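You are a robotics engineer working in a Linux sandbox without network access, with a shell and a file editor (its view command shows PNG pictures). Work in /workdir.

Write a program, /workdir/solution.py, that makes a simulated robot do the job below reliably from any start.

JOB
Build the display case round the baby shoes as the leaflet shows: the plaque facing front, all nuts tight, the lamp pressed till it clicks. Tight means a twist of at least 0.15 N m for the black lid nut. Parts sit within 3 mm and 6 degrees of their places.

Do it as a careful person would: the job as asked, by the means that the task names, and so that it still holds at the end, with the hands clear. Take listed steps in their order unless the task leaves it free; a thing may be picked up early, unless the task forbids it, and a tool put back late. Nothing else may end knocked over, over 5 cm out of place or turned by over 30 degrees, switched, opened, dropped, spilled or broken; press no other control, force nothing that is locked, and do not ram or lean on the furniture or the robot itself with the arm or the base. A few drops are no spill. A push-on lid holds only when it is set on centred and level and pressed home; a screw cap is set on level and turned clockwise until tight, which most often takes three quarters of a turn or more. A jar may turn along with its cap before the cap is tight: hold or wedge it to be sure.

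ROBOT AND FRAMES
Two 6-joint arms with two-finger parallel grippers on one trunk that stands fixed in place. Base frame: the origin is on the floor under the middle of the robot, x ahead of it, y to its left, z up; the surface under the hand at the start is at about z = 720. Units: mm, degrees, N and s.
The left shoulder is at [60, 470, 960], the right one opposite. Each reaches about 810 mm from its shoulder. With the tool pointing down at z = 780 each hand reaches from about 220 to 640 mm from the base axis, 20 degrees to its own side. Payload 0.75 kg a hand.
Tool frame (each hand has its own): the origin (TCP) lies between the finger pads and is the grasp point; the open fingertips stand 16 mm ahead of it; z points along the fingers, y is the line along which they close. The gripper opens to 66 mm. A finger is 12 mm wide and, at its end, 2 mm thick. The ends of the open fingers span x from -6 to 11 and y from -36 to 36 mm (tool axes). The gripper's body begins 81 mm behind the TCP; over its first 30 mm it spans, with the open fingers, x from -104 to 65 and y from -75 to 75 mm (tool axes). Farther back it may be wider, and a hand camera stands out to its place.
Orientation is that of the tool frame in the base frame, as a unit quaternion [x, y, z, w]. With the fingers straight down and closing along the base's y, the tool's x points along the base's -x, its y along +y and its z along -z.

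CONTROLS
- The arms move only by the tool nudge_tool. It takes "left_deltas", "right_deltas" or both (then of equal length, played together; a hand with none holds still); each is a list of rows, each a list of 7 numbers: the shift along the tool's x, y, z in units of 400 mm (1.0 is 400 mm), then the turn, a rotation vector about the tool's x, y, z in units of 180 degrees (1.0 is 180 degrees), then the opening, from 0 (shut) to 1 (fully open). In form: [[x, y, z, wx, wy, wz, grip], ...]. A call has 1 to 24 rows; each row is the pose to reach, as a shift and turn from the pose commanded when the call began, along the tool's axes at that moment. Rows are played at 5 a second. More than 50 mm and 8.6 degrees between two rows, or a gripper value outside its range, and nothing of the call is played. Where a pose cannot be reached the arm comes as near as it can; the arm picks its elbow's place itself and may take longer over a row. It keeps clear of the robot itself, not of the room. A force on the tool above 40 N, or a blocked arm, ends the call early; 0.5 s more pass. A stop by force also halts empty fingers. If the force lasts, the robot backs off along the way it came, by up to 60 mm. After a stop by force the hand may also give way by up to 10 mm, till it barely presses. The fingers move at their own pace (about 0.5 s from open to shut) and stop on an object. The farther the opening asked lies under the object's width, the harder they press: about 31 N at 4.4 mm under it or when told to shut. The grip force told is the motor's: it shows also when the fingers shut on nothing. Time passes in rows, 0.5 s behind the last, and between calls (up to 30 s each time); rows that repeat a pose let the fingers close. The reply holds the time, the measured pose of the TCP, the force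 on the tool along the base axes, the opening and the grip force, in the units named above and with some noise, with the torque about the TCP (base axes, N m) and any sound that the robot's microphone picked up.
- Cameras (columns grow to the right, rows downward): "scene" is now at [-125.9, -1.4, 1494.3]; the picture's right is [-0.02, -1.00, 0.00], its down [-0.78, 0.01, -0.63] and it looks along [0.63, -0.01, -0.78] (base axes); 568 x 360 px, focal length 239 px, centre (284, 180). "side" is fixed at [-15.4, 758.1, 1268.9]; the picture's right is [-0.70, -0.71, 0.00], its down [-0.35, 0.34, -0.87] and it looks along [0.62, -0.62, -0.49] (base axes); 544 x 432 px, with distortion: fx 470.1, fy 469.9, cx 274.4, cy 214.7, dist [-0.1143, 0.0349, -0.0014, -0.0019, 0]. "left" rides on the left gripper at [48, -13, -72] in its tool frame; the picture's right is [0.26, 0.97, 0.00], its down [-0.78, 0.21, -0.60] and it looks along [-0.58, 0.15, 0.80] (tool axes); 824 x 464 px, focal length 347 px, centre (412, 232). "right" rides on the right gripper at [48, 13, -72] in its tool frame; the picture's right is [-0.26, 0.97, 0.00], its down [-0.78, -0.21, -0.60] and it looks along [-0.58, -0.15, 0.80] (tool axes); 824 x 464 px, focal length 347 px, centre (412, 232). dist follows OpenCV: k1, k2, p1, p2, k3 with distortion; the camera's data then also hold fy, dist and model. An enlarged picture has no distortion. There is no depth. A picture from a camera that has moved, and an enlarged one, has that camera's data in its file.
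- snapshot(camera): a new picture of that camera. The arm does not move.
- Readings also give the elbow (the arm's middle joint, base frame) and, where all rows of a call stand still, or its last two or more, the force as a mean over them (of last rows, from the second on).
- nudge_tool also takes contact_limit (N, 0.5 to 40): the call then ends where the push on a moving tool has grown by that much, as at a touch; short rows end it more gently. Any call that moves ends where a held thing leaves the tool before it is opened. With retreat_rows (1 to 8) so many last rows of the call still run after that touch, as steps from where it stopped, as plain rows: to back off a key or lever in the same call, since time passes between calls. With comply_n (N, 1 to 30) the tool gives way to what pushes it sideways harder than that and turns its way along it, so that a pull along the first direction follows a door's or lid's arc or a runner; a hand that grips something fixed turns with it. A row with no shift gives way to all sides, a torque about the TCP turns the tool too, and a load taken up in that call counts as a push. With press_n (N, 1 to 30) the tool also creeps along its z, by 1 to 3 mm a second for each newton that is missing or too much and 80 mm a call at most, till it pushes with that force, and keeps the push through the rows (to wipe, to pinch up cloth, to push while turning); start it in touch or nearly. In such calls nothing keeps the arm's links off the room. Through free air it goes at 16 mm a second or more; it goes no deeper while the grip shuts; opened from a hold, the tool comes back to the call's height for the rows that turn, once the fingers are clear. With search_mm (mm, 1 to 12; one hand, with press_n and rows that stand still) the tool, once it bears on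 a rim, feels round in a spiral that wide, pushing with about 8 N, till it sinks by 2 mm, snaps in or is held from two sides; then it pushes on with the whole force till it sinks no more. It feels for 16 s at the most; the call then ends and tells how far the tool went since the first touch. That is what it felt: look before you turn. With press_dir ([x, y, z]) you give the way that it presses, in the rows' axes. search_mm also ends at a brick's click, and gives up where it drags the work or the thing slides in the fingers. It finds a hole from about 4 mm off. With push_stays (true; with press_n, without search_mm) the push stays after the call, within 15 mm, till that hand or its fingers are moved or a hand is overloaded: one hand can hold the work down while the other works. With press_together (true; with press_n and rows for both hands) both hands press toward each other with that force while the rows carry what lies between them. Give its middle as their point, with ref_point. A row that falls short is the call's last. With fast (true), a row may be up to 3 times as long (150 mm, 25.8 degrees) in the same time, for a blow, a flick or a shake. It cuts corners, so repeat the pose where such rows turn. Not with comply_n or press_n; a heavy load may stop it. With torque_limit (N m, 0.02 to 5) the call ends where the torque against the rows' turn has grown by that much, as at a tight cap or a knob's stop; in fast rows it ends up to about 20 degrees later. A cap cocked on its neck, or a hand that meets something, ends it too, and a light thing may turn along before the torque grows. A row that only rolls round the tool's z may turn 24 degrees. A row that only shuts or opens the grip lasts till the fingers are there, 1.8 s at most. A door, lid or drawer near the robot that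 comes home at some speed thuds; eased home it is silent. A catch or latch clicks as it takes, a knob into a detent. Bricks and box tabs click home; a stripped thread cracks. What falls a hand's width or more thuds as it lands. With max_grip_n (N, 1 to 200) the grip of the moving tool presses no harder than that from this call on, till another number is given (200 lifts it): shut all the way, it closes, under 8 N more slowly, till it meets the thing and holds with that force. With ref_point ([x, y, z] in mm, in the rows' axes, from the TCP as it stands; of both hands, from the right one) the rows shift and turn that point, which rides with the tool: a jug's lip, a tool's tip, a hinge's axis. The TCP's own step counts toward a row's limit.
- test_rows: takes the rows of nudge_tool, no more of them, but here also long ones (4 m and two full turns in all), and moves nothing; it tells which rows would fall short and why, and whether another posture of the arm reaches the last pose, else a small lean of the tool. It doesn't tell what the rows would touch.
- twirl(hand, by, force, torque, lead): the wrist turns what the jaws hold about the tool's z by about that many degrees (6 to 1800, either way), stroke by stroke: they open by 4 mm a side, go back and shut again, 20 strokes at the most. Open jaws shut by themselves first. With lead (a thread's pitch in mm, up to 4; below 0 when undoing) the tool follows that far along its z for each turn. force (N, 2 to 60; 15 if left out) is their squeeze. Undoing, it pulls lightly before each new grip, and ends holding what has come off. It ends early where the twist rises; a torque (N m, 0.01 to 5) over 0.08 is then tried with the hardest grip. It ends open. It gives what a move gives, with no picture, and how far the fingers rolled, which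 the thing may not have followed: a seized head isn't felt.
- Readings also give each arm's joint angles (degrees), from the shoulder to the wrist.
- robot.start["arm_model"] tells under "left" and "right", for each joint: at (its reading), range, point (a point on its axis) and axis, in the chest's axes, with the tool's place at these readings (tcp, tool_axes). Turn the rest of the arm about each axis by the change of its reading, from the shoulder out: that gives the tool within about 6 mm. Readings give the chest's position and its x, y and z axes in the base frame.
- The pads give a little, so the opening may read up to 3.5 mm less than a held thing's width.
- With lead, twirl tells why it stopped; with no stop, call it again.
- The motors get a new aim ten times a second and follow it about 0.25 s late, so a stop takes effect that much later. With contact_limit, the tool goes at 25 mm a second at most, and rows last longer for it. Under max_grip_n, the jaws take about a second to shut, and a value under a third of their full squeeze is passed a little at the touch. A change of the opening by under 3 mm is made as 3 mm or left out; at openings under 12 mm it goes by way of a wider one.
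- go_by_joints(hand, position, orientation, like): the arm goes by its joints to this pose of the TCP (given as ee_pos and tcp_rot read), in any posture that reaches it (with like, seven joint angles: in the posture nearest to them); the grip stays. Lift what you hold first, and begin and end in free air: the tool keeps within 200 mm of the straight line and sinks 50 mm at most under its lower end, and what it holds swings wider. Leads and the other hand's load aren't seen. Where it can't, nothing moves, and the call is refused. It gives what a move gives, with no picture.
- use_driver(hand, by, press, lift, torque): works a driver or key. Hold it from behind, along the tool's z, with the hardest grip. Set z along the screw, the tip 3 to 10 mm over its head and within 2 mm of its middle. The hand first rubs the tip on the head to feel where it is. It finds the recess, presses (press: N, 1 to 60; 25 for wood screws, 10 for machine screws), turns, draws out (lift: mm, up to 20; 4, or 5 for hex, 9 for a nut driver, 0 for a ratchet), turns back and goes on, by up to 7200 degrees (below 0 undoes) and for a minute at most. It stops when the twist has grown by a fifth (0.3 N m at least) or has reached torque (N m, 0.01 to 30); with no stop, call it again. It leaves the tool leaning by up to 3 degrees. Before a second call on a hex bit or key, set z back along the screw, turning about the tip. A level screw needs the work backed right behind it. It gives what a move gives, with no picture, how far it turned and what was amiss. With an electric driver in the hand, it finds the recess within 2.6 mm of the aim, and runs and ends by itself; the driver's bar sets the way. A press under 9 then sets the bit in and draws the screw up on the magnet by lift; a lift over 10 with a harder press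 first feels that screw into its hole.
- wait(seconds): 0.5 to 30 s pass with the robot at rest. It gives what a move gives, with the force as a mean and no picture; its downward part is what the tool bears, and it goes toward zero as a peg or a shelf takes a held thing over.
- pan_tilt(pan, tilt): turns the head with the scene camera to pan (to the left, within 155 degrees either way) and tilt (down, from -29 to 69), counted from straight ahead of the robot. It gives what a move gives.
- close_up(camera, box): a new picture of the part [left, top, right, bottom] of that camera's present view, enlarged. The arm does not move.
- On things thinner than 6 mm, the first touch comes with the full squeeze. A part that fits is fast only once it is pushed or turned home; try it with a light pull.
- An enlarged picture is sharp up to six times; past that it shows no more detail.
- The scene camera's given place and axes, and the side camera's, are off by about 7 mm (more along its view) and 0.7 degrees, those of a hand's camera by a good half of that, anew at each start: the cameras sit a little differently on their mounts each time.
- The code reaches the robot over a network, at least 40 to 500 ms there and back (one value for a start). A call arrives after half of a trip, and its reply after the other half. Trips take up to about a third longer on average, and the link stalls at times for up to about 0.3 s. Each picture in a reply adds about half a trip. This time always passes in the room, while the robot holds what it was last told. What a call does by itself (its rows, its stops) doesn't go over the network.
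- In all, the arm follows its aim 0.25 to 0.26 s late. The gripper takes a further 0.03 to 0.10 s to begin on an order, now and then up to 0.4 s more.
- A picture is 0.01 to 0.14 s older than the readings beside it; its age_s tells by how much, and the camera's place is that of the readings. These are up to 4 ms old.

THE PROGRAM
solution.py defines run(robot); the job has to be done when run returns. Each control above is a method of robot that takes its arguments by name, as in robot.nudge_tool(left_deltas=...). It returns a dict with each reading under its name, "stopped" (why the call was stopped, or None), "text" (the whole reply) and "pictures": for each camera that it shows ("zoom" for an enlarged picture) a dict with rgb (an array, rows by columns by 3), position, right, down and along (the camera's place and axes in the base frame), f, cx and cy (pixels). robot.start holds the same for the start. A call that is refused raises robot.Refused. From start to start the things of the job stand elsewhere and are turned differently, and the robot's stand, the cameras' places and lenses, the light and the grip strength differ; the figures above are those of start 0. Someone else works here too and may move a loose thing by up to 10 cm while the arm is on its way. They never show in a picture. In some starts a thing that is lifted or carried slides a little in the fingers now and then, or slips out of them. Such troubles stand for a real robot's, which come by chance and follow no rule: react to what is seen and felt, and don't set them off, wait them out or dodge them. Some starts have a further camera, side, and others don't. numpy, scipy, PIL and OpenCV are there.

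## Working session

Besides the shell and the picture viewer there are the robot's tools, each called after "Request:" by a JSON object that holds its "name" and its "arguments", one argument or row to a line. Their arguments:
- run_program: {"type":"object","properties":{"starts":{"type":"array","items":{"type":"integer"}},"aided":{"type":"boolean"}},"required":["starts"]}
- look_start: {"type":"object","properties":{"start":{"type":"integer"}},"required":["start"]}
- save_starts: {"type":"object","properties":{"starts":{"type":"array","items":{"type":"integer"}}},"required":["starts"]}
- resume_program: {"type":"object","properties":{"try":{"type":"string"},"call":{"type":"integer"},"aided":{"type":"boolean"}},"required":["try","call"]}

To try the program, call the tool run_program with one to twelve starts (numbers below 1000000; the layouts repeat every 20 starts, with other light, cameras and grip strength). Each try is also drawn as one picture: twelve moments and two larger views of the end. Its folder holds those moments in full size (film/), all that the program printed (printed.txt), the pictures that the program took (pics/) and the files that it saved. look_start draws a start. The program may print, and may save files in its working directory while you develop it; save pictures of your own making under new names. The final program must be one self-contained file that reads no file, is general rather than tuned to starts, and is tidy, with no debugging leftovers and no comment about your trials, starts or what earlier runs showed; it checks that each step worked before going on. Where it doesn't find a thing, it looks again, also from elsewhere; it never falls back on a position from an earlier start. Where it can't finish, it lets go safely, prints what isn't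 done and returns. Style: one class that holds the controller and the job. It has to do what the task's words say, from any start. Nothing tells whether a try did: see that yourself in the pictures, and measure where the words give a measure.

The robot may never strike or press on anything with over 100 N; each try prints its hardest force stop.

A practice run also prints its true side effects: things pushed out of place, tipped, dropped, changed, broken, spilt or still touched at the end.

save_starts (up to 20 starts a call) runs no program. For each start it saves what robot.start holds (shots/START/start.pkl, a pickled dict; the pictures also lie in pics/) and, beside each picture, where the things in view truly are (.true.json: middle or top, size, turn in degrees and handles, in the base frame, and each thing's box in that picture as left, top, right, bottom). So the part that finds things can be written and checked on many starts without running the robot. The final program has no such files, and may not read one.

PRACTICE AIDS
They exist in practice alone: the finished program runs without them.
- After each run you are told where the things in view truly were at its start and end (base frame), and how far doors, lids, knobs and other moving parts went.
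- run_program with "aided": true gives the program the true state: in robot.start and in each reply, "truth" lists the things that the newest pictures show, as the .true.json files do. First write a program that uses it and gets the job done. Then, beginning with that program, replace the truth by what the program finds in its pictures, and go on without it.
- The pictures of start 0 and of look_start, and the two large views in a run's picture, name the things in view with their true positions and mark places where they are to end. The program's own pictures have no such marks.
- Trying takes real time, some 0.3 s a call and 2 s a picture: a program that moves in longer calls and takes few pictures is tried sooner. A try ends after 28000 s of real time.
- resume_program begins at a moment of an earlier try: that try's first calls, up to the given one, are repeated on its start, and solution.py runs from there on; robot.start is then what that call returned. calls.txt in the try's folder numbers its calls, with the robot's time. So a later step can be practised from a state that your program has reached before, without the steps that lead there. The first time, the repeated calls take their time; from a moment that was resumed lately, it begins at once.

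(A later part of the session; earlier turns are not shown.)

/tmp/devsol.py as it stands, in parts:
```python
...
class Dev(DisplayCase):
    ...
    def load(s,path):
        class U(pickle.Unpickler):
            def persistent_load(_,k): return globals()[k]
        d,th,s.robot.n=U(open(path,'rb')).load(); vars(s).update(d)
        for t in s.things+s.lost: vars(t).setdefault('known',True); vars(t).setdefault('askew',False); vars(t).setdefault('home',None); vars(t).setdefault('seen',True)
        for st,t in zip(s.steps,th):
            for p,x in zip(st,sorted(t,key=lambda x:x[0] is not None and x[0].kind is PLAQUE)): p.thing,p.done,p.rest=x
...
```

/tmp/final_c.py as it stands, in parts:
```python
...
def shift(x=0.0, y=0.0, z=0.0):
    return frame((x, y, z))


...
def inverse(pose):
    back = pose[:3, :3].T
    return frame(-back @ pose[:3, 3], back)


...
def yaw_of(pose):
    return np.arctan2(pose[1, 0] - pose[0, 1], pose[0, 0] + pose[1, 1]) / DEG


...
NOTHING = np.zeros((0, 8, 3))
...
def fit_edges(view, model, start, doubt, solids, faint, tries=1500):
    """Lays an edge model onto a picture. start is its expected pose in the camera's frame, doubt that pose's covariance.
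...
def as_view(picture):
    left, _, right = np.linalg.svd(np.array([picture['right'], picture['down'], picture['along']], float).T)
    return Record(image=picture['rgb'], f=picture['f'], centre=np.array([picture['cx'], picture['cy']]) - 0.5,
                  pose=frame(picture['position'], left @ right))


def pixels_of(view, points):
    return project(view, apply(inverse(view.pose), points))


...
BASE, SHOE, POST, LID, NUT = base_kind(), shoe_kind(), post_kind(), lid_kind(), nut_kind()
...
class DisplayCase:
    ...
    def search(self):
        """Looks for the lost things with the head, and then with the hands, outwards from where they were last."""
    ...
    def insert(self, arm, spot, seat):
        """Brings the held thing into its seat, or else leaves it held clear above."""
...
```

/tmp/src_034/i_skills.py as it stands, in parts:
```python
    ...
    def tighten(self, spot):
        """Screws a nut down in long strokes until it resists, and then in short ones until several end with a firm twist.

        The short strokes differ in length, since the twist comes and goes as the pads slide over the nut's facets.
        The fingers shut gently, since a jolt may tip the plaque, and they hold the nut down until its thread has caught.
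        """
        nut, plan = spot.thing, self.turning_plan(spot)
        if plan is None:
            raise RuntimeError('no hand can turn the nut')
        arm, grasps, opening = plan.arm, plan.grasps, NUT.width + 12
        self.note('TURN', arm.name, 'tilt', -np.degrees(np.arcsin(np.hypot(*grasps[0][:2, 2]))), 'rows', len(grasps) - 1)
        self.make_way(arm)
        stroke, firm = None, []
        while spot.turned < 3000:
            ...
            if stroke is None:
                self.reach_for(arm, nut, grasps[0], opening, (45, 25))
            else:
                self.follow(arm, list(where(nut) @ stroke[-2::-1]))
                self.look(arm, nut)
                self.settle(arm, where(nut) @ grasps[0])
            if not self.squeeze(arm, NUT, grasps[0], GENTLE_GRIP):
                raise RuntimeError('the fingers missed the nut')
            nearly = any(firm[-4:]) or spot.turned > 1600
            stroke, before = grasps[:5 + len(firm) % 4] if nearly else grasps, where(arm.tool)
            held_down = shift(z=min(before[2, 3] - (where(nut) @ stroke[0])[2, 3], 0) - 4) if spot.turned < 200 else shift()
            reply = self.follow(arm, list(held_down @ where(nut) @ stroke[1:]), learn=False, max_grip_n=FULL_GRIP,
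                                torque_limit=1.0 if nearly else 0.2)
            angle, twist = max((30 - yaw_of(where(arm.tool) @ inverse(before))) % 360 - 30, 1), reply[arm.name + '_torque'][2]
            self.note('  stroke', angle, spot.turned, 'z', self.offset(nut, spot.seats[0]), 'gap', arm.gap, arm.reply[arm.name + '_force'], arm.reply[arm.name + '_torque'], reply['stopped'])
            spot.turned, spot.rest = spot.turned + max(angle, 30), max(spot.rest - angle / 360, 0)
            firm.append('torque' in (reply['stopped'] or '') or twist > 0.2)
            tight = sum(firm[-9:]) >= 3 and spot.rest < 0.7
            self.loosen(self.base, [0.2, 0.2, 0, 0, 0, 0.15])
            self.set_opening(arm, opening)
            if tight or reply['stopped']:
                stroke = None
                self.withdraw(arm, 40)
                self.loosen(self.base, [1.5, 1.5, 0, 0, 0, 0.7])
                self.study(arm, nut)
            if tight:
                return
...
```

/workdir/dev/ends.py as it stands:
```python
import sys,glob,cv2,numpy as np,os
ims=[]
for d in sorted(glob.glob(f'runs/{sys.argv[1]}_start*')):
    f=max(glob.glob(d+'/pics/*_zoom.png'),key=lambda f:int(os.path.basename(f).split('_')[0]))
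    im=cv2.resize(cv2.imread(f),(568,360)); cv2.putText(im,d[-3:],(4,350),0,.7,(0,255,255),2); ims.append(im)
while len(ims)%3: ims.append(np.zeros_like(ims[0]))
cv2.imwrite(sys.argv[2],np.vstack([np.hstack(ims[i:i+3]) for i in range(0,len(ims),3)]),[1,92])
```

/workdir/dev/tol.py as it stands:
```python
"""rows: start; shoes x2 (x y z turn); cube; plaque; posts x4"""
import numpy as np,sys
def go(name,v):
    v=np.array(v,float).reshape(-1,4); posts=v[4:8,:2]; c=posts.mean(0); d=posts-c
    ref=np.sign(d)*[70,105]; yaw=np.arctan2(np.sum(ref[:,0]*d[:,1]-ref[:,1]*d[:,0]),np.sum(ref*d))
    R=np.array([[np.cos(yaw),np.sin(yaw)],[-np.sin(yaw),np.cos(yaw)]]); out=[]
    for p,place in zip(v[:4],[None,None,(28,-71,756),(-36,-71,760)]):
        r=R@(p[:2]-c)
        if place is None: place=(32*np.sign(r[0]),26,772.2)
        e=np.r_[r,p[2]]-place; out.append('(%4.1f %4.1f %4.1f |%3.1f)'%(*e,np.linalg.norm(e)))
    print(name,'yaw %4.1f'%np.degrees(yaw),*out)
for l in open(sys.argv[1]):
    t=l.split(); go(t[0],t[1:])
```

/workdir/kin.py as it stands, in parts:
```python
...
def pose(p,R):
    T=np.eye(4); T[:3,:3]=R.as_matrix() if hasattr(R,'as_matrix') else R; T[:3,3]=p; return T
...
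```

```bash
cd /workdir; cat > dev/end034.txt <<'EOF'
372 413 126 772 0 476 125 772 0 473 29 756 0 408 30 760 0 514 -5 0 0 516 204 0 0 374 -4 0 0 376 206 0 0
376 366 -73 772 0 429 -74 772 0 424 -171 756 0 360 -171 760 0 328 6 0 0 327 -204 0 0 468 5 0 0 466 -205 0 0
377 314 27 772 0 378 26 772 0 373 -71 756 0 309 -71 760 0 417 104 0 0 277 106 0 0 275 -105 0 0 415 -106 0 0
378 414 79 772 0 478 78 772 0 473 -19 756 0 409 -19 760 0 515 -54 0 0 516 157 0 0 376 157 0 0 375 -53 0 0
379 416 77 772 0 480 78 772 0 475 -20 756 0 412 -20 760 0 517 155 0 0 377 -55 0 0 377 156 0 0 517 -55 0 0
380 466 120 772 0 528 113 772 0 514 17 756 0 451 24 760 0 576 186 0 0 412 -6 0 0 552 -22 0 0 436 203 0 0
381 315 -73 772 0 379 -74 772 0 374 -171 756 0 310 -172 760 0 276 5 0 0 276 -205 0 0 416 4 0 0 416 -205 0 0
382 365 128 772 0 429 125 772 0 425 29 756 0 361 29 760 0 467 -6 0 0 467 205 0 0 327 -5 0 0 327 205 0 0
383 480 27 772 0 416 27 772 0 476 -70 756 0 412 -70 760 0 518 105 0 0 378 -105 0 0 378 105 0 0 518 -105 0 0
384 365 76 772 0 427 76 772 0 426 -20 756 0 361 -20 760 0 468 -54 0 0 466 156 0 0 326 155 0 0 328 -55 0 0
385 366 28 772 0 429 29 772 0 426 -70 756 0 361 -70 760 0 466 107 0 0 326 106 0 0 327 -104 0 0 468 -103 0 0
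386 414 -24 772 0 478 -24 772 0 473 -122 756 0 409 -121 760 0 517 52 0 0 377 55 0 0 374 -155 0 0 513 -157 0 0
EOF
python3 dev/tol.py dev/end034.txt; python3 dev/ends.py 034 /tmp/ends.jpg; timeout 550 python3 dev/lean.py 034
```

```text
372 yaw -0.6 (-0.3 -0.6 -0.2 |0.7) (-1.2 -0.9 -0.2 |1.6) ( 0.7  0.0  0.0 |0.7) (-0.3  0.4  0.0 |0.5)
376 yaw -0.4 ( 0.6  0.3 -0.2 |0.7) (-0.4 -0.3 -0.2 |0.5) (-0.7 -0.3  0.0 |0.8) (-0.7 -0.8  0.0 |1.1)
377 yaw -0.6 (-0.3  0.9 -0.2 |1.0) (-0.3  0.6 -0.2 |0.7) (-0.3  0.5  0.0 |0.6) (-0.3 -0.1  0.0 |0.3)
378 yaw -0.3 ( 0.4  1.1 -0.2 |1.2) ( 0.4  0.4 -0.2 |0.6) (-0.2  0.4  0.0 |0.4) (-0.2  0.1  0.0 |0.2)
379 yaw -0.1 ( 1.0  0.7 -0.2 |1.2) ( 1.0  1.8 -0.2 |2.0) ( 0.1  0.8  0.0 |0.8) ( 1.1  0.7  0.0 |1.3)
380 yaw -6.6 ( 0.8  0.3 -0.2 |0.9) (-0.8  0.5 -0.2 |1.0) ( 0.3  0.5  0.0 |0.6) ( 0.9  0.2  0.0 |0.9)
381 yaw -0.1 ( 1.0  1.2 -0.2 |1.6) ( 1.0  0.3 -0.2 |1.0) ( 0.1  0.3  0.0 |0.3) ( 0.1 -0.8  0.0 |0.8)
382 yaw -0.1 (-0.0  2.2 -0.2 |2.2) (-0.0 -0.7 -0.2 |0.7) ( 0.1  0.3  0.0 |0.3) ( 0.1  0.2  0.0 |0.2)
383 yaw  0.0 ( 0.0  1.0 -0.2 |1.0) ( 0.0  1.0 -0.2 |1.0) ( 0.0  1.0  0.0 |1.0) ( 0.0  1.0  0.0 |1.0)
384 yaw  0.5 ( 0.2 -0.2 -0.2 |0.4) (-1.8 -0.8 -0.2 |1.9) ( 0.4  0.2  0.0 |0.5) (-0.6  0.8  0.0 |1.0)
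385 yaw  0.4 ( 1.4  0.7 -0.2 |1.6) ( 0.4  1.3 -0.2 |1.4) ( 0.7 -0.7  0.0 |1.0) (-0.3 -0.2  0.0 |0.4)
386 yaw -1.0 ( 0.3  0.7 -0.2 |0.8) ( 0.3  1.8 -0.2 |1.8) ( 1.0  0.7  0.0 |1.2) ( 0.9  0.6  0.0 |1.1)
034_start372 174:-0.1 188:-0.1 191:-0.2 205:-0.2 ... -0.2 -0.2 -0.3 -0.3 -0.2 -0.2 -0.1 -0.2 -0.1 -0.3 yaw 0.2
034_start376 211:-0.6 214:-0.6 227:-0.5 238:-0.6 ... -0.6 -0.6 -0.6 -0.7 -0.8 -0.8 -0.6 -0.6 -0.6 -0.5 yaw 0.0
034_start377 193:-0.3 209:-0.2 212:-0.3 225:-0.3 ... -0.3 -0.3 -0.3 -0.3 -0.3 -0.4 -0.3 -0.2 -0.1 -0.1 yaw -0.8
034_start378 206:-0.7 209:-0.8 219:-0.8 224:-0.9 ... -0.8 -0.7 -0.8 -0.8 -0.9 -0.8 -0.8 -0.9 -0.9 -0.6 yaw -0.3
034_start379 204:0.1 207:0.0 220:0.1 231:0.1 ... 0.1 0.1 0.0 0.1 0.1 -0.0 0.1 0.1 0.1 0.0 yaw -0.4
034_start380 228:0.1 242:0.1 245:0.1 261:0.2 ... 0.1 0.1 0.2 0.1 0.2 0.0 0.0 0.2 0.3 0.4 yaw -6.6
034_start381 184:0.1 197:0.2 201:-0.0 214:-0.0 ... 0.1 0.0 0.2 0.2 0.2 0.1 0.0 0.2 0.2 0.2 yaw -0.1
034_start382 203:-0.3 207:-0.2 220:-0.3 230:-0.3 ... -0.3 -0.2 -0.3 -0.3 -0.3 -0.3 -0.2 -0.2 -0.2 -0.2 yaw -1.0
034_start383 224:-0.1 240:-0.1 243:-0.2 256:-0.2 ... -0.2 -0.2 -0.2 -0.1 -0.1 -0.3 -0.2 -0.2 -0.0 -0.1 yaw -0.1
034_start384 171:-0.2 174:-0.2 187:-0.3 198:-0.3 ... -0.3 -0.3 -0.3 -0.4 -0.3 -0.4 -0.3 -0.1 -0.1 -0.1 yaw -0.2
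034_start385 157:-0.4 172:-0.5 175:-0.7 188:-0.6 ... -0.6 -0.5 -0.5 -0.6 -0.6 -0.6 -0.5 -0.6 -0.5 -0.6 yaw 0.3
034_start386 153:0.0 168:-0.1 171:-0.1 184:0.0 ... 0.0 0.1 -0.0 -0.1 -0.1 0.0 0.1 0.0 0.2 0.2 yaw -1.1
```

View /workdir/runs/034_start380/film.png

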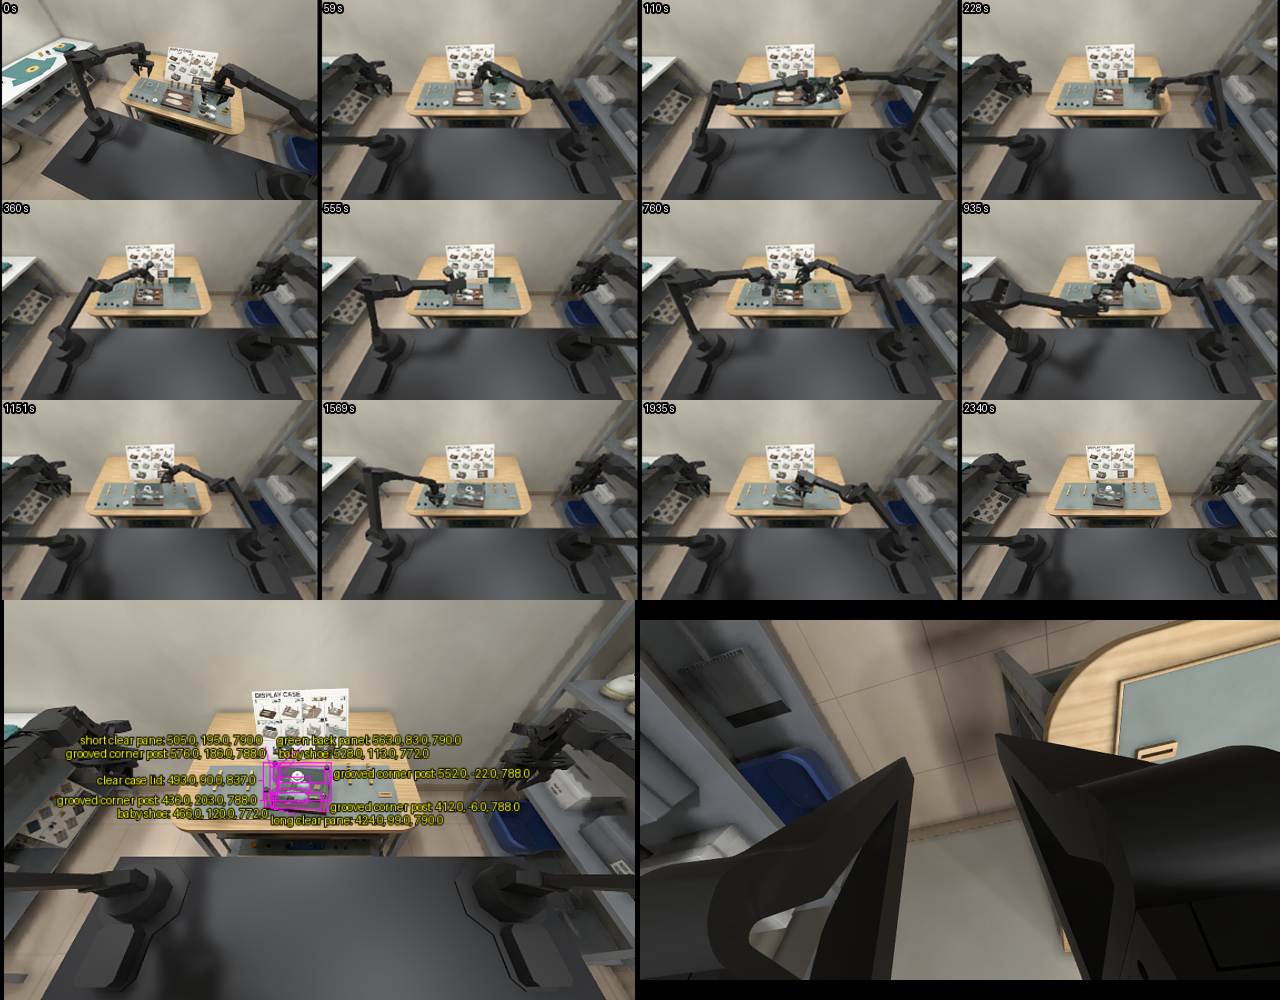

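View /tmp/ends.jpg

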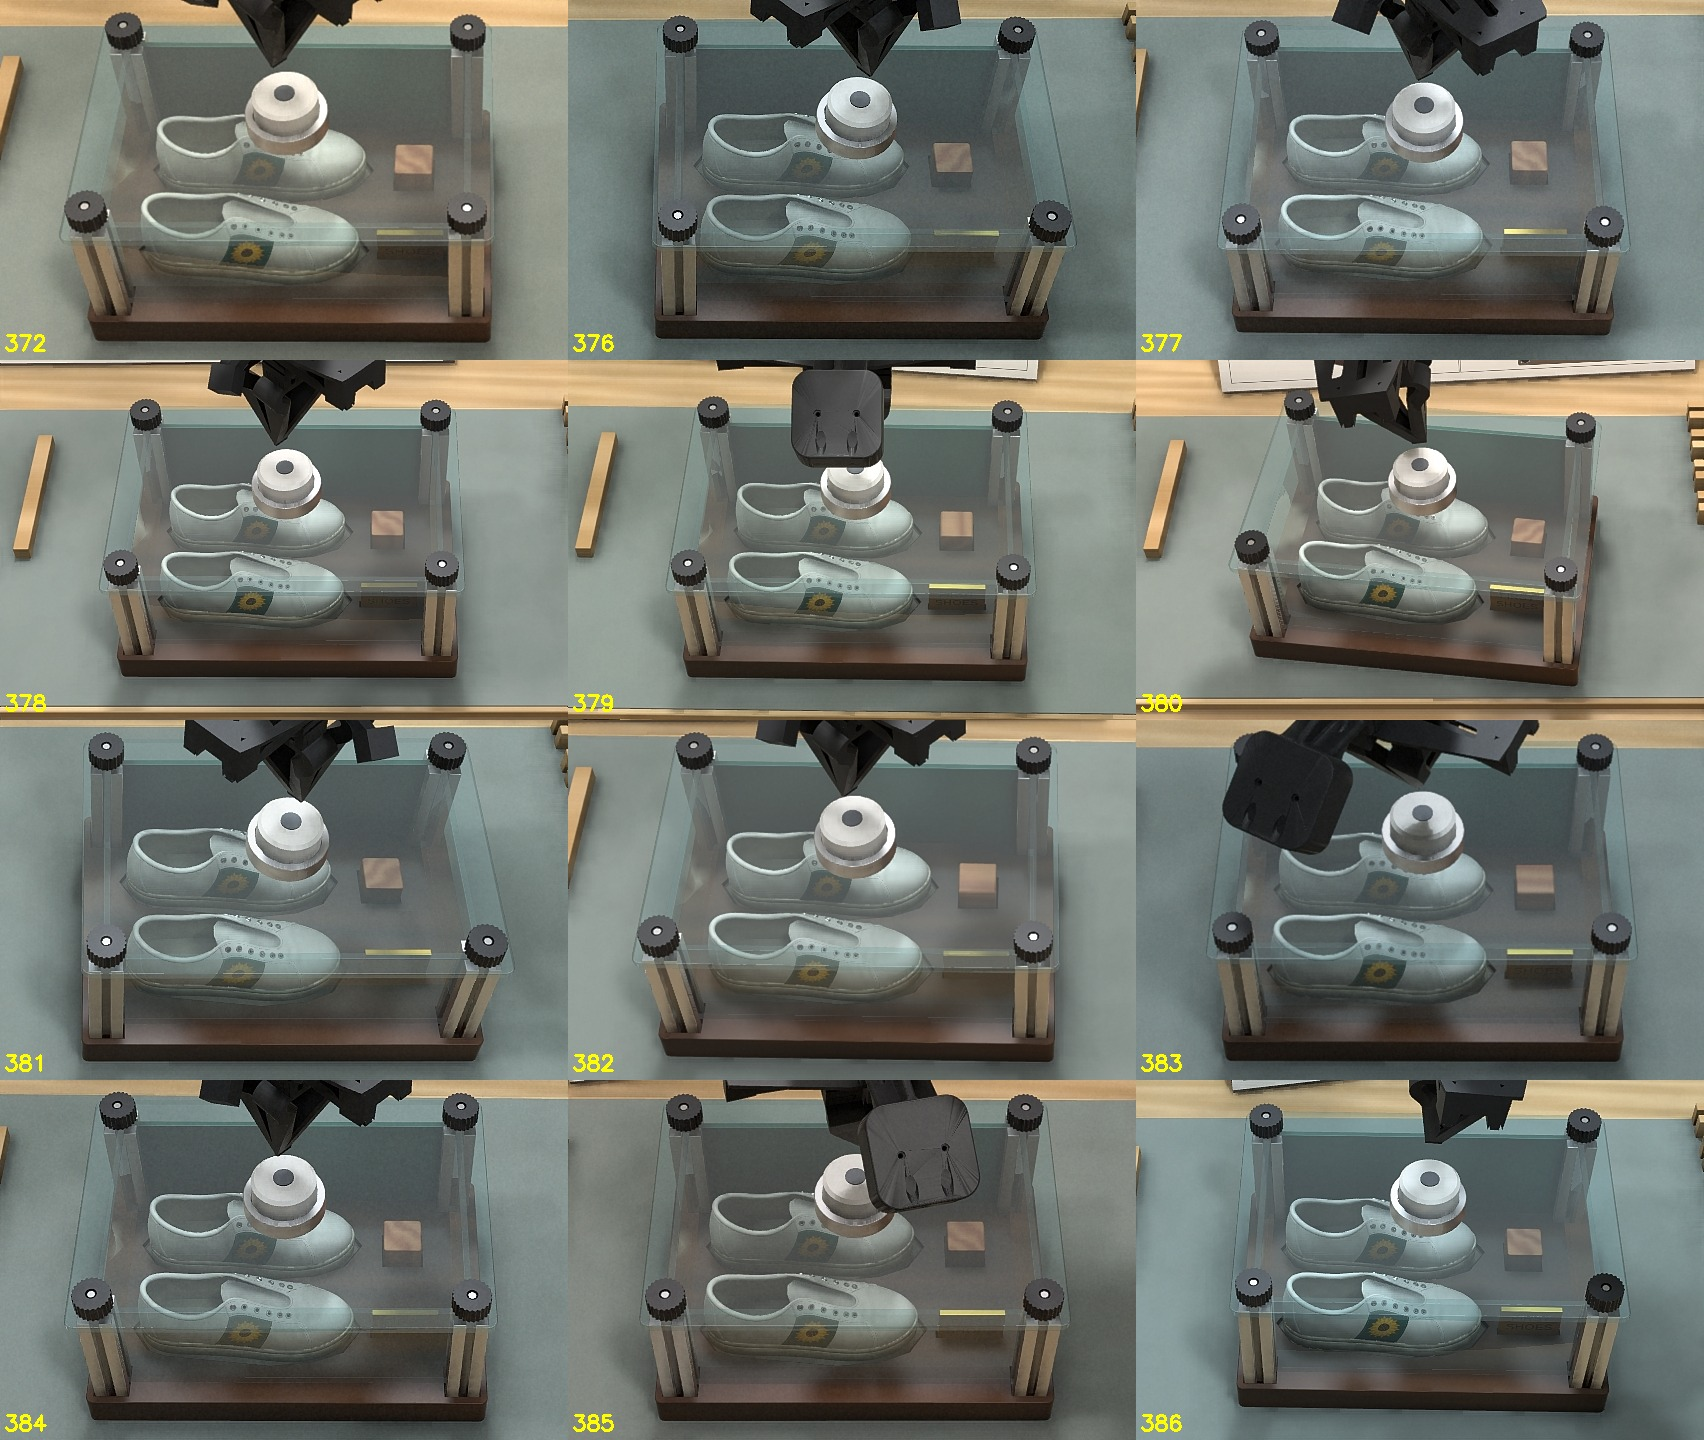

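```bash
cd /workdir && cat > /tmp/yaw.py <<'EOF'
import sys,glob,json,os,cv2,numpy as np
sys.path.insert(0,'/tmp'); from final_a import *
np.set_printoptions(precision=1,suppress=True,linewidth=200)
SH={0:(0,0),1:(-150,-200),2:(-100,0),3:(-50,-100),4:(-100,-50),5:(-100,-100),6:(-50,-150),7:(-150,-50),8:(-50,-100),9:(-150,-100),10:(-100,-50),11:(-100,-100),12:(-50,0),13:(-100,-150),14:(-100,-200),15:(-100,-100),16:(-100,-200),17:(-150,-100),18:(-50,-50),19:(-50,-50)}
body=np.vstack(BASE.body)
for d in sys.argv[1:]:
    dx,dy=SH[int(d.split('start')[1])%20]; base=shift(500+dx,100+dy,752); sd=np.array([9,9,9,.8,.8,1.5]); out=[]
    for f in sorted(glob.glob(d+'/pics/*_zoom.png'),key=lambda f:int(os.path.basename(f).split('_')[0])):
        j=json.load(open(f[:-3]+'json'))
        if j['position'][2]<1400 or j['f']<700: continue
        j['rgb']=cv2.imread(f)[...,::-1].copy(); v=as_view(j); to=inverse(v.pose); p=pixels_of(v,base[:3,3])
        if abs(p[0]-284)>130 or abs(p[1]-180)>130: continue
        fit=fit_edges(v,body,to@base,np.diag(sd**2),NOTHING,4.0)
        if fit.match<0.4:
            fit=fit_edges(v,body,to@base,np.diag(np.array([6,6,1,.2,.2,3])**2),NOTHING,4.0)
            if fit.match<0.45: continue
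        base=v.pose@fit.pose; sd=np.array([2.5,2.5,.3,.05,.05,1.2])
        out.append('%s:(%.0f,%.0f,%.1f)'%(os.path.basename(f).split('_')[0],*base[:2,3],yaw_of(base)))
    print(d,' '.join(out))
EOF
python3 /tmp/yaw.py runs/034_start380
```

```text
runs/034_start380 008:(499,92,0.0) 009:(499,92,0.0) 052:(499,92,-0.0) 073:(499,92,0.0) 077:(499,92,0.0) 092:(498,92,0.0) 108:(499,92,-0.0) 126:(498,92,-0.0) 129:(498,92,0.0) 140:(498,92,-0.0) 159:(498,92,-0.0) 162:(498,92,-0.0) 170:(498,92,-0.0) 184:(498,92,-0.0) 188:(498,92,-0.0) 198:(498,92,-0.0) 214:(499,92,-0.0) 217:(499,92,-0.0) 228:(498,91,-0.1) 242:(498,91,-0.2) 245:(498,91,-0.1) 261:(498,92,-0.2) 272:(498,91,-0.2) 287:(498,91,-0.1) 290:(498,91,-0.1) 303:(498,91,-0.2) 313:(498,91,-0.2) 328:(498,91,-0.1) 344:(498,92,-0.2) 355:(498,92,-0.2) 368:(498,91,-0.2) 372:(498,91,-0.2) 384:(499,91,-0.1) 395:(499,91,-0.2) 408:(499,91,-0.1) 423:(498,91,-0.2) 429:(499,91,-0.2) 433:(498,91,-0.1) 440:(498,91,-0.1) 446:(499,91,-0.2) 450:(499,92,-0.1) 454:(499,91,-0.2) 458:(499,91,-0.1) 462:(499,91,-0.2) 466:(499,92,-0.2) 470:(498,91,-0.3) 491:(499,91,-0.2) 507:(499,91,-0.2) 513:(498,91,-0.2) 518:(499,91,-0.2) 524:(498,91,-0.2) 530:(498,91,-0.2) 534:(498,91,-0.2) 538:(498,91,-0.2) 542:(498,91,-0.1) 546:(498,91,-0.2) 550:(498,91,-0.2) 554:(498,91,-0.1) 558:(498,91,-0.2) 566:(498,91,-0.2) 583:(498,91,-0.2) 589:(498,91,-0.2) 593:(498,91,-0.2) 599:(498,91,-0.2) 605:(498,91,-0.2) 651:(498,91,-0.2) 735:(498,91,-0.2) 738:(498,91,-0.1) 750:(498,91,-0.2) 763:(498,91,-0.2) 766:(498,91,-0.2) 783:(498,91,-0.2) 898:(497,87,-1.9) 936:(496,83,-5.2) 972:(495,80,-7.1) 1042:(495,80,-7.0) 1057:(495,80,-6.9) 1060:(496,80,-6.9) 1073:(496,80,-6.9) 1140:(496,82,-6.6) 1165:(496,82,-6.6) 1177:(496,82,-6.6) 1180:(496,82,-6.6) 1191:(496,82,-6.6) 1278:(496,82,-6.7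) 1291:(496,82,-6.6) 1294:(496,82,-6.7) 1304:(496,82,-6.7) 1362:(496,82,-6.6) 1387:(496,82,-6.6) 1399:(496,82,-6.6) 1402:(496,82,-6.6) 1412:(496,82,-6.6) 1415:(496,82,-6.6)
```

```bash
cd /workdir && python3 - <<'EOF'
import glob,re
for f in sorted(glob.glob('runs/031_*/log.txt')+glob.glob('runs/024_*/log.txt')+glob.glob('runs/032_*/log.txt')):
    cur=None; rows=[]
    for l in open(f):
        m=re.search(r'TURN (\w+) tilt (\S+) rows (\d+)',l)
        if m: cur=[m.group(1),float(m.group(2)),int(m.group(3)),[]]; rows.append(cur)
        m=re.search(r'  stroke (\S+) (\S+) z .*gap \S+ \[(.*?)\] \[(.*?)\] (.*)',l)
        if m and cur: cur[3].append((float(m.group(1)),float(m.group(2)),float(m.group(4).split(',')[2]),m.group(5)!='None'))
    for r in rows:
        if abs(r[1])>=25:
            s=r[3]; print(f[5:17],r[0],round(r[1]),r[2],' '.join(f"{'*' if st else ''}{t:.2f}"+(f"@{tu+a:.0f}" if st else '') for a,tu,t,st in s))
EOF
grep -n "^360\|^352" dev/end031.txt > /tmp/t.txt; python3 dev/tol.py dev/end031.txt | cut -c1-14; sed -n 830,935p runs/034_start380/calls.txt | awk '{printf "%s:%s:%s ", $1,$2,substr($4,1,5)}'
```

```text
024_start320 right -40 11 0.08 0.10 0.08 0.09 0.09 0.10 0.04 0.10 0.05 0.11 0.07 0.08 0.07 0.06 0.07 0.08 0.08 *-0.09@1479 0.08 *-0.18@1512 0.05 *-0.12@1601 0.17 0.13 *-0.04@1663 0.17 0.16 0.13 *-0.02@1783 0.15 0.13 *-0.05@1873 0.19 0.16 0.14 0.17 0.18 0.13 *-0.05@2085 0.17 0.26
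024_start326 left -25 17 0.11 0.07 0.10 0.09 0.11 0.07 0.11 0.11 0.07 0.05 0.12 *-0.29@1471 0.35 0.27
024_start332 right -30 16 0.07 0.06 0.11 0.11 0.09 0.08 0.08 0.05 0.10 0.10 0.09 0.10 *-0.29@1496 0.43 0.41
024_start334 left -25 17 0.06 0.07 0.11 0.08 0.09 0.08 0.08 0.07 0.11 0.05 0.07 *-0.26@1471 0.14 0.15 0.07 *-0.13@1564 0.07 *-0.11@1623 0.10 *-0.13@1685 0.09 0.24 0.18 0.20
024_start336 right -30 17 0.08 0.08 0.08 0.03 0.10 0.08 0.07 0.08 0.03 0.09 0.09 *-0.25@1472 0.22 0.25
031_start352 right -35 14 0.06 0.04 0.05 0.05 0.06 0.10 0.10 0.10 0.12 0.06 0.08 0.09 0.07 0.07 *-0.08@1496 0.30 0.38
031_start354 left -25 17 *-0.08@1 0.04 0.10 0.05 0.06 0.07 0.07 0.11 0.08 0.10 0.08 0.07 *-0.20@1483 0.43 0.34
031_start356 right -30 17 0.03 0.08 0.10 0.09 0.11 0.09 0.04 0.08 0.08 0.05 0.09 *-0.29@1459 0.41 0.41
031_start358 right -25 17 0.11 0.08 0.05 0.05 0.11 0.11 0.07 0.11 0.07 0.05 0.08 0.35 0.26 0.29
031_start359 right -25 17 0.12 0.09 0.08 0.06 0.04 0.08 0.06 0.06 0.07 0.06 0.10 *-0.31@1477 0.28 0.44
031_start360 right -45 11 0.04 0.07 0.04 0.06 0.08 0.04 0.06 0.05 0.07 0.07 0.09 0.10 0.10 0.04 0.04 -0.01 0.05 0.09 0.29 0.27 0.20
031_start362 left -25 17 0.05 0.05 0.06 0.06 0.06 0.08 0.07 0.06 0.11 0.09 0.08 *-0.27@1490 0.35 0.38
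032_start334 left -25 17 0.06 0.10 0.08 0.11 0.12 0.07 0.08 0.02 0.05 0.09 0.06 *-0.17@1491 0.35 0.29
032_start336 right -30 17 0.08 0.09 0.09 0.07 0.10 0.05 0.10 0.11 0.07 0.08 0.06 *-0.18@1460 0.47 0.38
032_start358 right -25 17 0.08 0.04 0.07 0.04 0.08 0.06 0.08 0.04 0.05 0.06 0.07 *-0.04@1490 0.27 0.30
032_start362 left -30 17 0.02 0.06 0.06 0.04 0.11 0.07 0.05 0.07 0.05 0.06 0.07 *-0.13@1492 0.30 0.28
352 yaw -0.4 (
353 yaw -0.9 (
354 yaw  0.8 (
355 yaw -0.4 (
356 yaw -0.3 (
357 yaw  0.2 (
358 yaw  0.8 (
359 yaw  0.0 (
360 yaw -1.2 (
361 yaw -0.7 (
362 yaw -3.6 (
363 yaw -0.5 (
830:1310.7:nudge 831:1312.3:nudge 832:1315.5:nudge 833:1316.0:snaps 834:1317.4:nudge 835:1318.5:nudge 836:1320.5:nudge 837:1323.6:nudge 838:1325.1:nudge 839:1326.8:nudge 840:1327.2:close 841:1328.1:snaps 842:1329.5:go_by 843:1332.5:nudge 844:1333.0:snaps 845:1334.9:nudge 846:1335.4:snaps 847:1337.1:nudge 848:1338.5:nudge 849:1340.4:nudge 850:1342.8:nudge 851:1344.4:nudge 852:1346.7:nudge 853:1347.1:snaps 854:1349.4:nudge 855:1351.1:nudge 856:1352.6:nudge 857:1354.4:nudge 858:1354.8:snaps 859:1357.2:nudge 860:1359.3:nudge 861:1360.9:nudge 862:1362.8:nudge 863:1363.3:snaps 864:1364.6:nudge 865:1365.9:nudge 866:1367.2:nudge 867:1369.7:nudge 868:1372.0:nudge 869:1373.5:nudge 870:1375.9:nudge 871:1376.3:snaps 872:1377.8:nudge 873:1380.4:nudge 874:1382.5:nudge 875:1384.0:nudge 876:1385.7:nudge 877:1386.1:close 878:1386.9:snaps 879:1388.3:go_by 880:1390.2:nudge 881:1390.6:snaps 882:1392.4:nudge 883:1392.9:snaps 884:1394.5:nudge 885:1396.0:nudge 886:1397.9:nudge 887:1399.6:nudge 888:1401.1:nudge 889:1402.8:nudge 890:1403.2:snaps 891:1404.7:nudge 892:1407.3:nudge 893:1409.4:nudge 894:1410.9:nudge 895:1412.9:nudge 896:1413.4:snaps 897:1414.8:nudge 898:1415.9:nudge 899:1417.2:nudge 900:1419.3:nudge 901:1421.5:nudge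 902:1423.1:nudge 903:1425.3:nudge 904:1425.7:snaps 905:1427.1:nudge 906:1428.3:nudge 907:1429.5:nudge 908:1431.6:nudge 909:1434.5:nudge 910:1436.5:nudge 911:1438.2:nudge 912:1438.7:close 913:1439.3:snaps 914:1440.8:go_by 915:1444.7:nudge 916:1445.2:snaps 917:1447.0:nudge 918:1447.4:snaps 919:1449.1:nudge 920:1450.5:nudge 921:1453.0:nudge 922:1454.7:nudge 923:1456.3:nudge 924:1458.1:nudge 925:1458.6:snaps 926:1460.2:nudge 927:1462.9:nudge 928:1465.0:nudge 929:1466.5:nudge 930:1468.7:nudge 931:1469.2:snaps 932:1471.4:nudge 933:1473.6:nudge 934:1474.9:nudge 935:1477.2:nudge 
```

```bash
cd /workdir && python3 - <<'EOF'
p='src/i_skills.py'
s=open(p).read()
old='''        The short strokes differ in length, since the twist comes and goes as the pads slide over the nut's facets.
'''
new='''        The short strokes differ in length, since the twist comes and goes as the pads slide over the nut's facets.
        One with a lesser twist counts in part, since the whole case may give way before the pads slide.
'''
assert old in s; s=s.replace(old,new)
old="nearly = any(firm[-4:]) or spot.turned > 1600"; assert old in s
s=s.replace(old,"nearly = 1 in firm[-4:] or spot.turned > 1600")
old='''            firm.append('torque' in (reply['stopped'] or '') or twist > 0.2)
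            tight = sum(firm[-9:]) >= 3 and spot.rest < 0.7
'''
new='''            firm.append(1 if 'torque' in (reply['stopped'] or '') or twist > 0.2 else 0.3 * (nearly and twist > 0.12))
            tight = sum(firm[-12:]) > 2.9 and spot.rest < 0.7
'''
assert old in s; s=s.replace(old,new)
open(p,'w').write(s)
EOF
python3 /tmp/yaw.py runs/034_start378 | tr ' ' '\n' | cut -d: -f1 | tr '\n' ' '; cat dev/r4.py | head -30; sed -n 1,200p dev/log.py
```

```text
runs/034_start378 008 009 053 056 068 082 086 102 113 131 134 145 158 162 177 191 206 209 219 224 228 231 246 257 275 278 291 301 316 319 332 343 359 362 374 385 401 416 422 426 432 438 442 446 451 455 459 463 470 484 499 505 509 515 521 525 529 533 537 541 546 553 568 575 579 585 591 595 599 603 607 611 615 622 637 643 647 653 660 664 668 672 676 680 684 691 706 709 723 737 752 755 769 783 798 801 815 829 844 847 861 875 890 893 907 918 921 932 945 948 963 970 1041 1070 1083 1086 1096 1157 1177 1190 1193 1206 1267 1286 1302 1305 1315 1373 1392 1404 1407 1417 1420 class Probe(Dev):
    on=False; k=0
    def shot(s,label,arm):
        r=s.robot.close_up(camera='scene',box=s.box); s.k+=1
        cv2.imwrite(f'ov/p{s.k:03d}_{label}.png',r['pictures']['zoom']['rgb'][...,::-1])
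        pad=apply(where(arm.tool),PAD)-apply(where(s.base)@s.spot.seats[0],[0,0,8.5+s.spot.rest])
        s.note('PROBE',s.k,label,'pad',pad,'F',arm.reply[arm.name+'_force'],'gap',arm.gap,'yaxis',where(arm.tool)[:2,1])
    def tighten(s,spot):
        if not hasattr(s,'box'):
            px=project(s.head.lens,apply(inverse(where(s.head))@where(s.base),[[0,0,40]]))[0]; size=np.array([568,360])/5.5
            s.box=np.r_[px-size/2,px+size/2].tolist()
        s.on,s.spot=True,spot
        try: super().tighten(spot)
        finally: s.on=False
    m=0
    def squeeze(s,arm,sort,grasp,force=200):
        if s.on:
            s.m+=1
            if s.m>2:
                goal=where(s.spot.thing)@grasp@shift(y=3*(-1)**s.m); s.follow(arm,[goal]); s.follow(arm,[goal])
            if s.m>6: force=200
            s.shot('before',arm); s.note('FORCE',force)
        ok=super().squeeze(arm,sort,grasp,force)
        if s.on: s.shot('shut',arm); s.shut=True
        return ok
    def follow(s,arm,poses,learn=True,**o):
        if not(s.on and 'torque_limit' in o): return super().follow(arm,poses,learn,**o)
        r=super().follow(arm,poses,learn,**o); s.shot('turn',arm)
        return r
    def set_opening(s,arm,opening,**o):
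import pickle,time,os,traceback
np.set_printoptions(precision=1,suppress=True,linewidth=220)
class Spy:
    def __init__(s,robot,job): s.r,s.job,s.n,s.t=robot,job,0,0; s.start=robot.start; s.Refused=robot.Refused
    def __getattr__(s,name):
        def call(**kw):
            if getattr(s.job,'open_from',None):
                k,g=s.job.open_from; s.job.open_from=None
                for rows in (v for n,v in kw.items() if n.endswith('deltas')):
                    for row in rows[k:]: row[6]=g
            r=getattr(s.r,name)(**kw); s.n+=1; s.t=r.get('time_s',s.t)
            extra={k:v for k,v in kw.items() if k not in('left_deltas','right_deltas','position','orientation','press_dir','camera','box')}
            if name not in('snapshot','close_up'):
                txt=' | '.join(l for l in r['text'].splitlines() if l.strip() and 'joints allow' not in l and not l.startswith(('time_s','left_','right_','chest','head pan')))
                if r['stopped'] or 'heard' in r['text'] or 'out of reach' in r['text']: s.job.note('   CALL',name,extra,'stopped',r['stopped'],txt[:500])
            return r
        return call
_fit=fit_edges
def fit_edges(view,model,*a,**k):
    Dev.used=model; return _fit(view,model,*a,**k)
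class Dev(DisplayCase):
    def __init__(s,robot):
        s.f=open('log.txt','w'); os.makedirs('ov',exist_ok=True); s.robot=Spy(robot,s); s.cur=None; s.kept=[]; s.moves=[]
        if 'scene' not in robot.start.get('pictures',{}): robot.start['pictures']=pickle.load(open('/workdir/shots/0/start.pkl','rb'))['pictures']
        super().__init__(s.robot)
    def note(s,*a):
        print(f'[{s.robot.n} t{s.robot.t:.0f}]',*[np.round(x,2) if isinstance(x,(float,np.floating)) else x for x in a],file=s.f,flush=True)
    def snapshot(s,camera,box=None):
        v=super().snapshot(camera,box); v.n=s.robot.n; return v
    def sight(s,view,thing,model=None):
        f=super().sight(view,thing,model); f.view,f.thing,f.model=view,thing,s.used; s.last=f; return f
    def believe(s,fit): s.last=fit; super().believe(fit)
    def observe(s,view,thing,loose=None,errors=None,model=None):
        start=inverse(where(view.camera))@where(thing)
        ok=super().observe(view,thing,loose,errors,model); f=s.last
        if f.shown>0: s.note('     see',view.camera.name,thing.kind.name,'ok' if ok else 'NO',f'm{f.match:.2f} n{f.shown:.0f}',f.step,'sd',np.sqrt(np.diag(f.doubt)))
        if hasattr(view,'n') and f.shown>0:
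            to=inverse(where(view.camera))
            solids=apply(to,np.vstack([s.obstacles(thing,True)]+[s.arm_solids(a,a.camera is not view.camera) for a in s.arms if thing.parent is not a.tool]))
            if s.cur is None or s.cur[0] is not view: s.cur=(view,np.ascontiguousarray(view.image[...,::-1]))
            im=s.cur[1]
            for u in visible_samples(view,f.model,f.pose,solids,5).pixels.round().astype(int): im[u[1]:u[1]+2,u[0]:u[0]+2]=((0,255,0) if thing is s.base else (255,255,0)) if ok else (0,0,255)
            cv2.putText(im,str(view.n),(4,20),0,.7,(255,0,255),2); cv2.imwrite(f'ov/{view.n:04d}.jpg',im,[1,85])
            s.kept.append(dict(n=view.n,f=view.f,centre=view.centre,name=thing.kind.name,start=start,prior=f.prior,pose=f.pose,ok=ok,match=f.match,solids=solids.astype(np.float32),held=any(a.held is thing for a in s.arms),cam=view.camera.name,gap=[a.gap for a in s.arms],tool=[to@where(a.tool) for a in s.arms]))
        return ok
    def plan(s,things,spot):
        p=super().plan(things,spot)
        if p: s.note('PLAN',spot.kind.name,spot.seats[0][:3,3],p.arm.name,'tilt',-np.degrees(np.arcsin(p.grasp[2,0])),'hold',apply(p.grasp,PAD),'cost',p.cost,'pass' if p.passing else '', 'relay' if p.spot is not spot else '')
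        return p
    def follow(s,arm,poses,learn=True,**o):
        q0,tr=arm.joints.copy(),arm.trim.copy(); r=super().follow(arm,poses,learn,**o)
        s.moves.append(dict(n=s.robot.n,arm=arm.name,q0=q0,want=s.joints_for(arm,poses[-1]),prev=s.joints_for(arm,poses[-2]) if len(poses)>1 else q0,got=arm.joints.copy(),aim=backward(arm.shoulder,arm.command),trim=tr,learn=learn,miss=where(arm.tool)[:3,3]-poses[-1][:3,3],k=len(poses),held=arm.held and arm.held.kind.name,F=r[arm.name+'_force'],M=r[arm.name+'_torque'],step=arm.in_step))
        return r
    def save(s):
        class P(pickle.Pickler):
            def persistent_id(_,o): return next((k for k,v in globals().items() if v is o),None) if isinstance(o,Record) and hasattr(o,'period') else None
        for a in s.arms: a.reply={k:v for k,v in a.reply.items() if k!='pictures'}
        P(open(f'ck{s.robot.n}.pkl','wb')).dump(({k:v for k,v in vars(s).items() if k not in('f','robot','cur','kept','last','moves','steps','survey','calibrate','clear_site')},[[(p.thing,p.done,p.rest) for p in st] for st in s.steps],s.robot.n))
    def load(s,path):
        class U(pickle.Unpickler):
            def persistent_load(_,k): return globals()[k]
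        d,th,s.robot.n=U(open(path,'rb')).load(); vars(s).update(d)
        for t in s.things+s.lost: vars(t).setdefault('known',True); vars(t).setdefault('askew',False); vars(t).setdefault('home',None); vars(t).setdefault('seen',True)
        for st,t in zip(s.steps,th):
            for p,x in zip(st,sorted(t,key=lambda x:x[0] is not None and x[0].kind is PLAQUE)): p.thing,p.done,p.rest=x
    def finish(s):
        pickle.dump(s.moves,open('moves.pkl','wb'))
        pickle.dump(s.kept,open('kept.pkl','wb')); s.note('END cpu',time.process_time())
    def persist(s,work,*a,**k):
        if work!=s.complete: return super().persist(work,*a,**k)
        spot=a[0]
        if spot.done or [p is spot for st in s.steps for p in st].index(True)>=s.upto: return
        s.save()
        try: super().persist(work,*a,tries=5)
        except RuntimeError as e:
            s.note('FAIL',e)
            if not s.go_on: raise
            s.free_hands(); s.things=[t for t in s.things if not(t.kind is spot.kind and t.parent is None and t.home is not None)]; s.lost=[t for t in s.lost if t.kind is not spot.kind]
    drops=(); slips={}; fuse=None; upto=99; go_on=False
    def attach(s,arm,thing,grasp):
        super().attach(arm,thing,grasp); name=thing.kind.name
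        s.grips=getattr(s,'grips',[])+[name]; s.fuse=s.slips.get((name,s.grips.count(name)))
    def send(s,arm,aims,**o):
        if arm.held is not None and s.fuse is not None:
            if len(aims)>=s.fuse:
                thing,k=arm.held,s.fuse; s.fuse=arm.held=None; s.open_from=(k-1,min(1,(arm.gap+9)/66))
                super().send(arm,aims[:k+1]); arm.opening=arm.gap; s.note('DROP',thing.kind.name,where(thing)[:3,3],where(thing)[:3,2]); s.lose(thing); raise RuntimeError('dropped on purpose')
            s.fuse-=len(aims)
        return super().send(arm,aims,**o)
    def pick(s,plan):
        super().pick(plan)
        if s.robot.n>2100: raise KeyboardInterrupt
        s.picked=getattr(s,'picked',[])+[plan.thing.kind.name]
        for name,nth,tilt,axis,rise,aside in s.drops:
            if name==plan.thing.kind.name and s.picked.count(name)==nth:
                if axis is Z: s.base.pose=shift(*aside)@s.base.pose@spin(Z,tilt); s.note('DROP base belief'); continue
                arm=plan.arm; at=where(arm.tool); p=shift(*aside,rise)@frame(at[:3,3])@(spin(Y,tilt)@frame(turn=at[:3,:3]) if axis is None else frame(turn=at[:3,:3])@spin(axis,tilt))
                s.move(arm,s.within_reach(arm,p)); s.note('DROP',name,where(plan.thing)[:3,3],where(plan.thing)[:3,2])
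                arm.held=None; s.set_opening(arm,min(66,arm.gap+(3 if plan.thing.kind.pane else 40))); s.lose(plan.thing); raise RuntimeError('dropped on purpose')
def attempt(job,resume=None):
    if resume: job.load(resume); job.survey=lambda:None; job.calibrate=lambda a:None; sv=vars(job).copy()
    try: job.build()
    except (Exception,KeyboardInterrupt): job.note('CRASH',traceback.format_exc()); print(traceback.format_exc())
    finally: job.finish()
```

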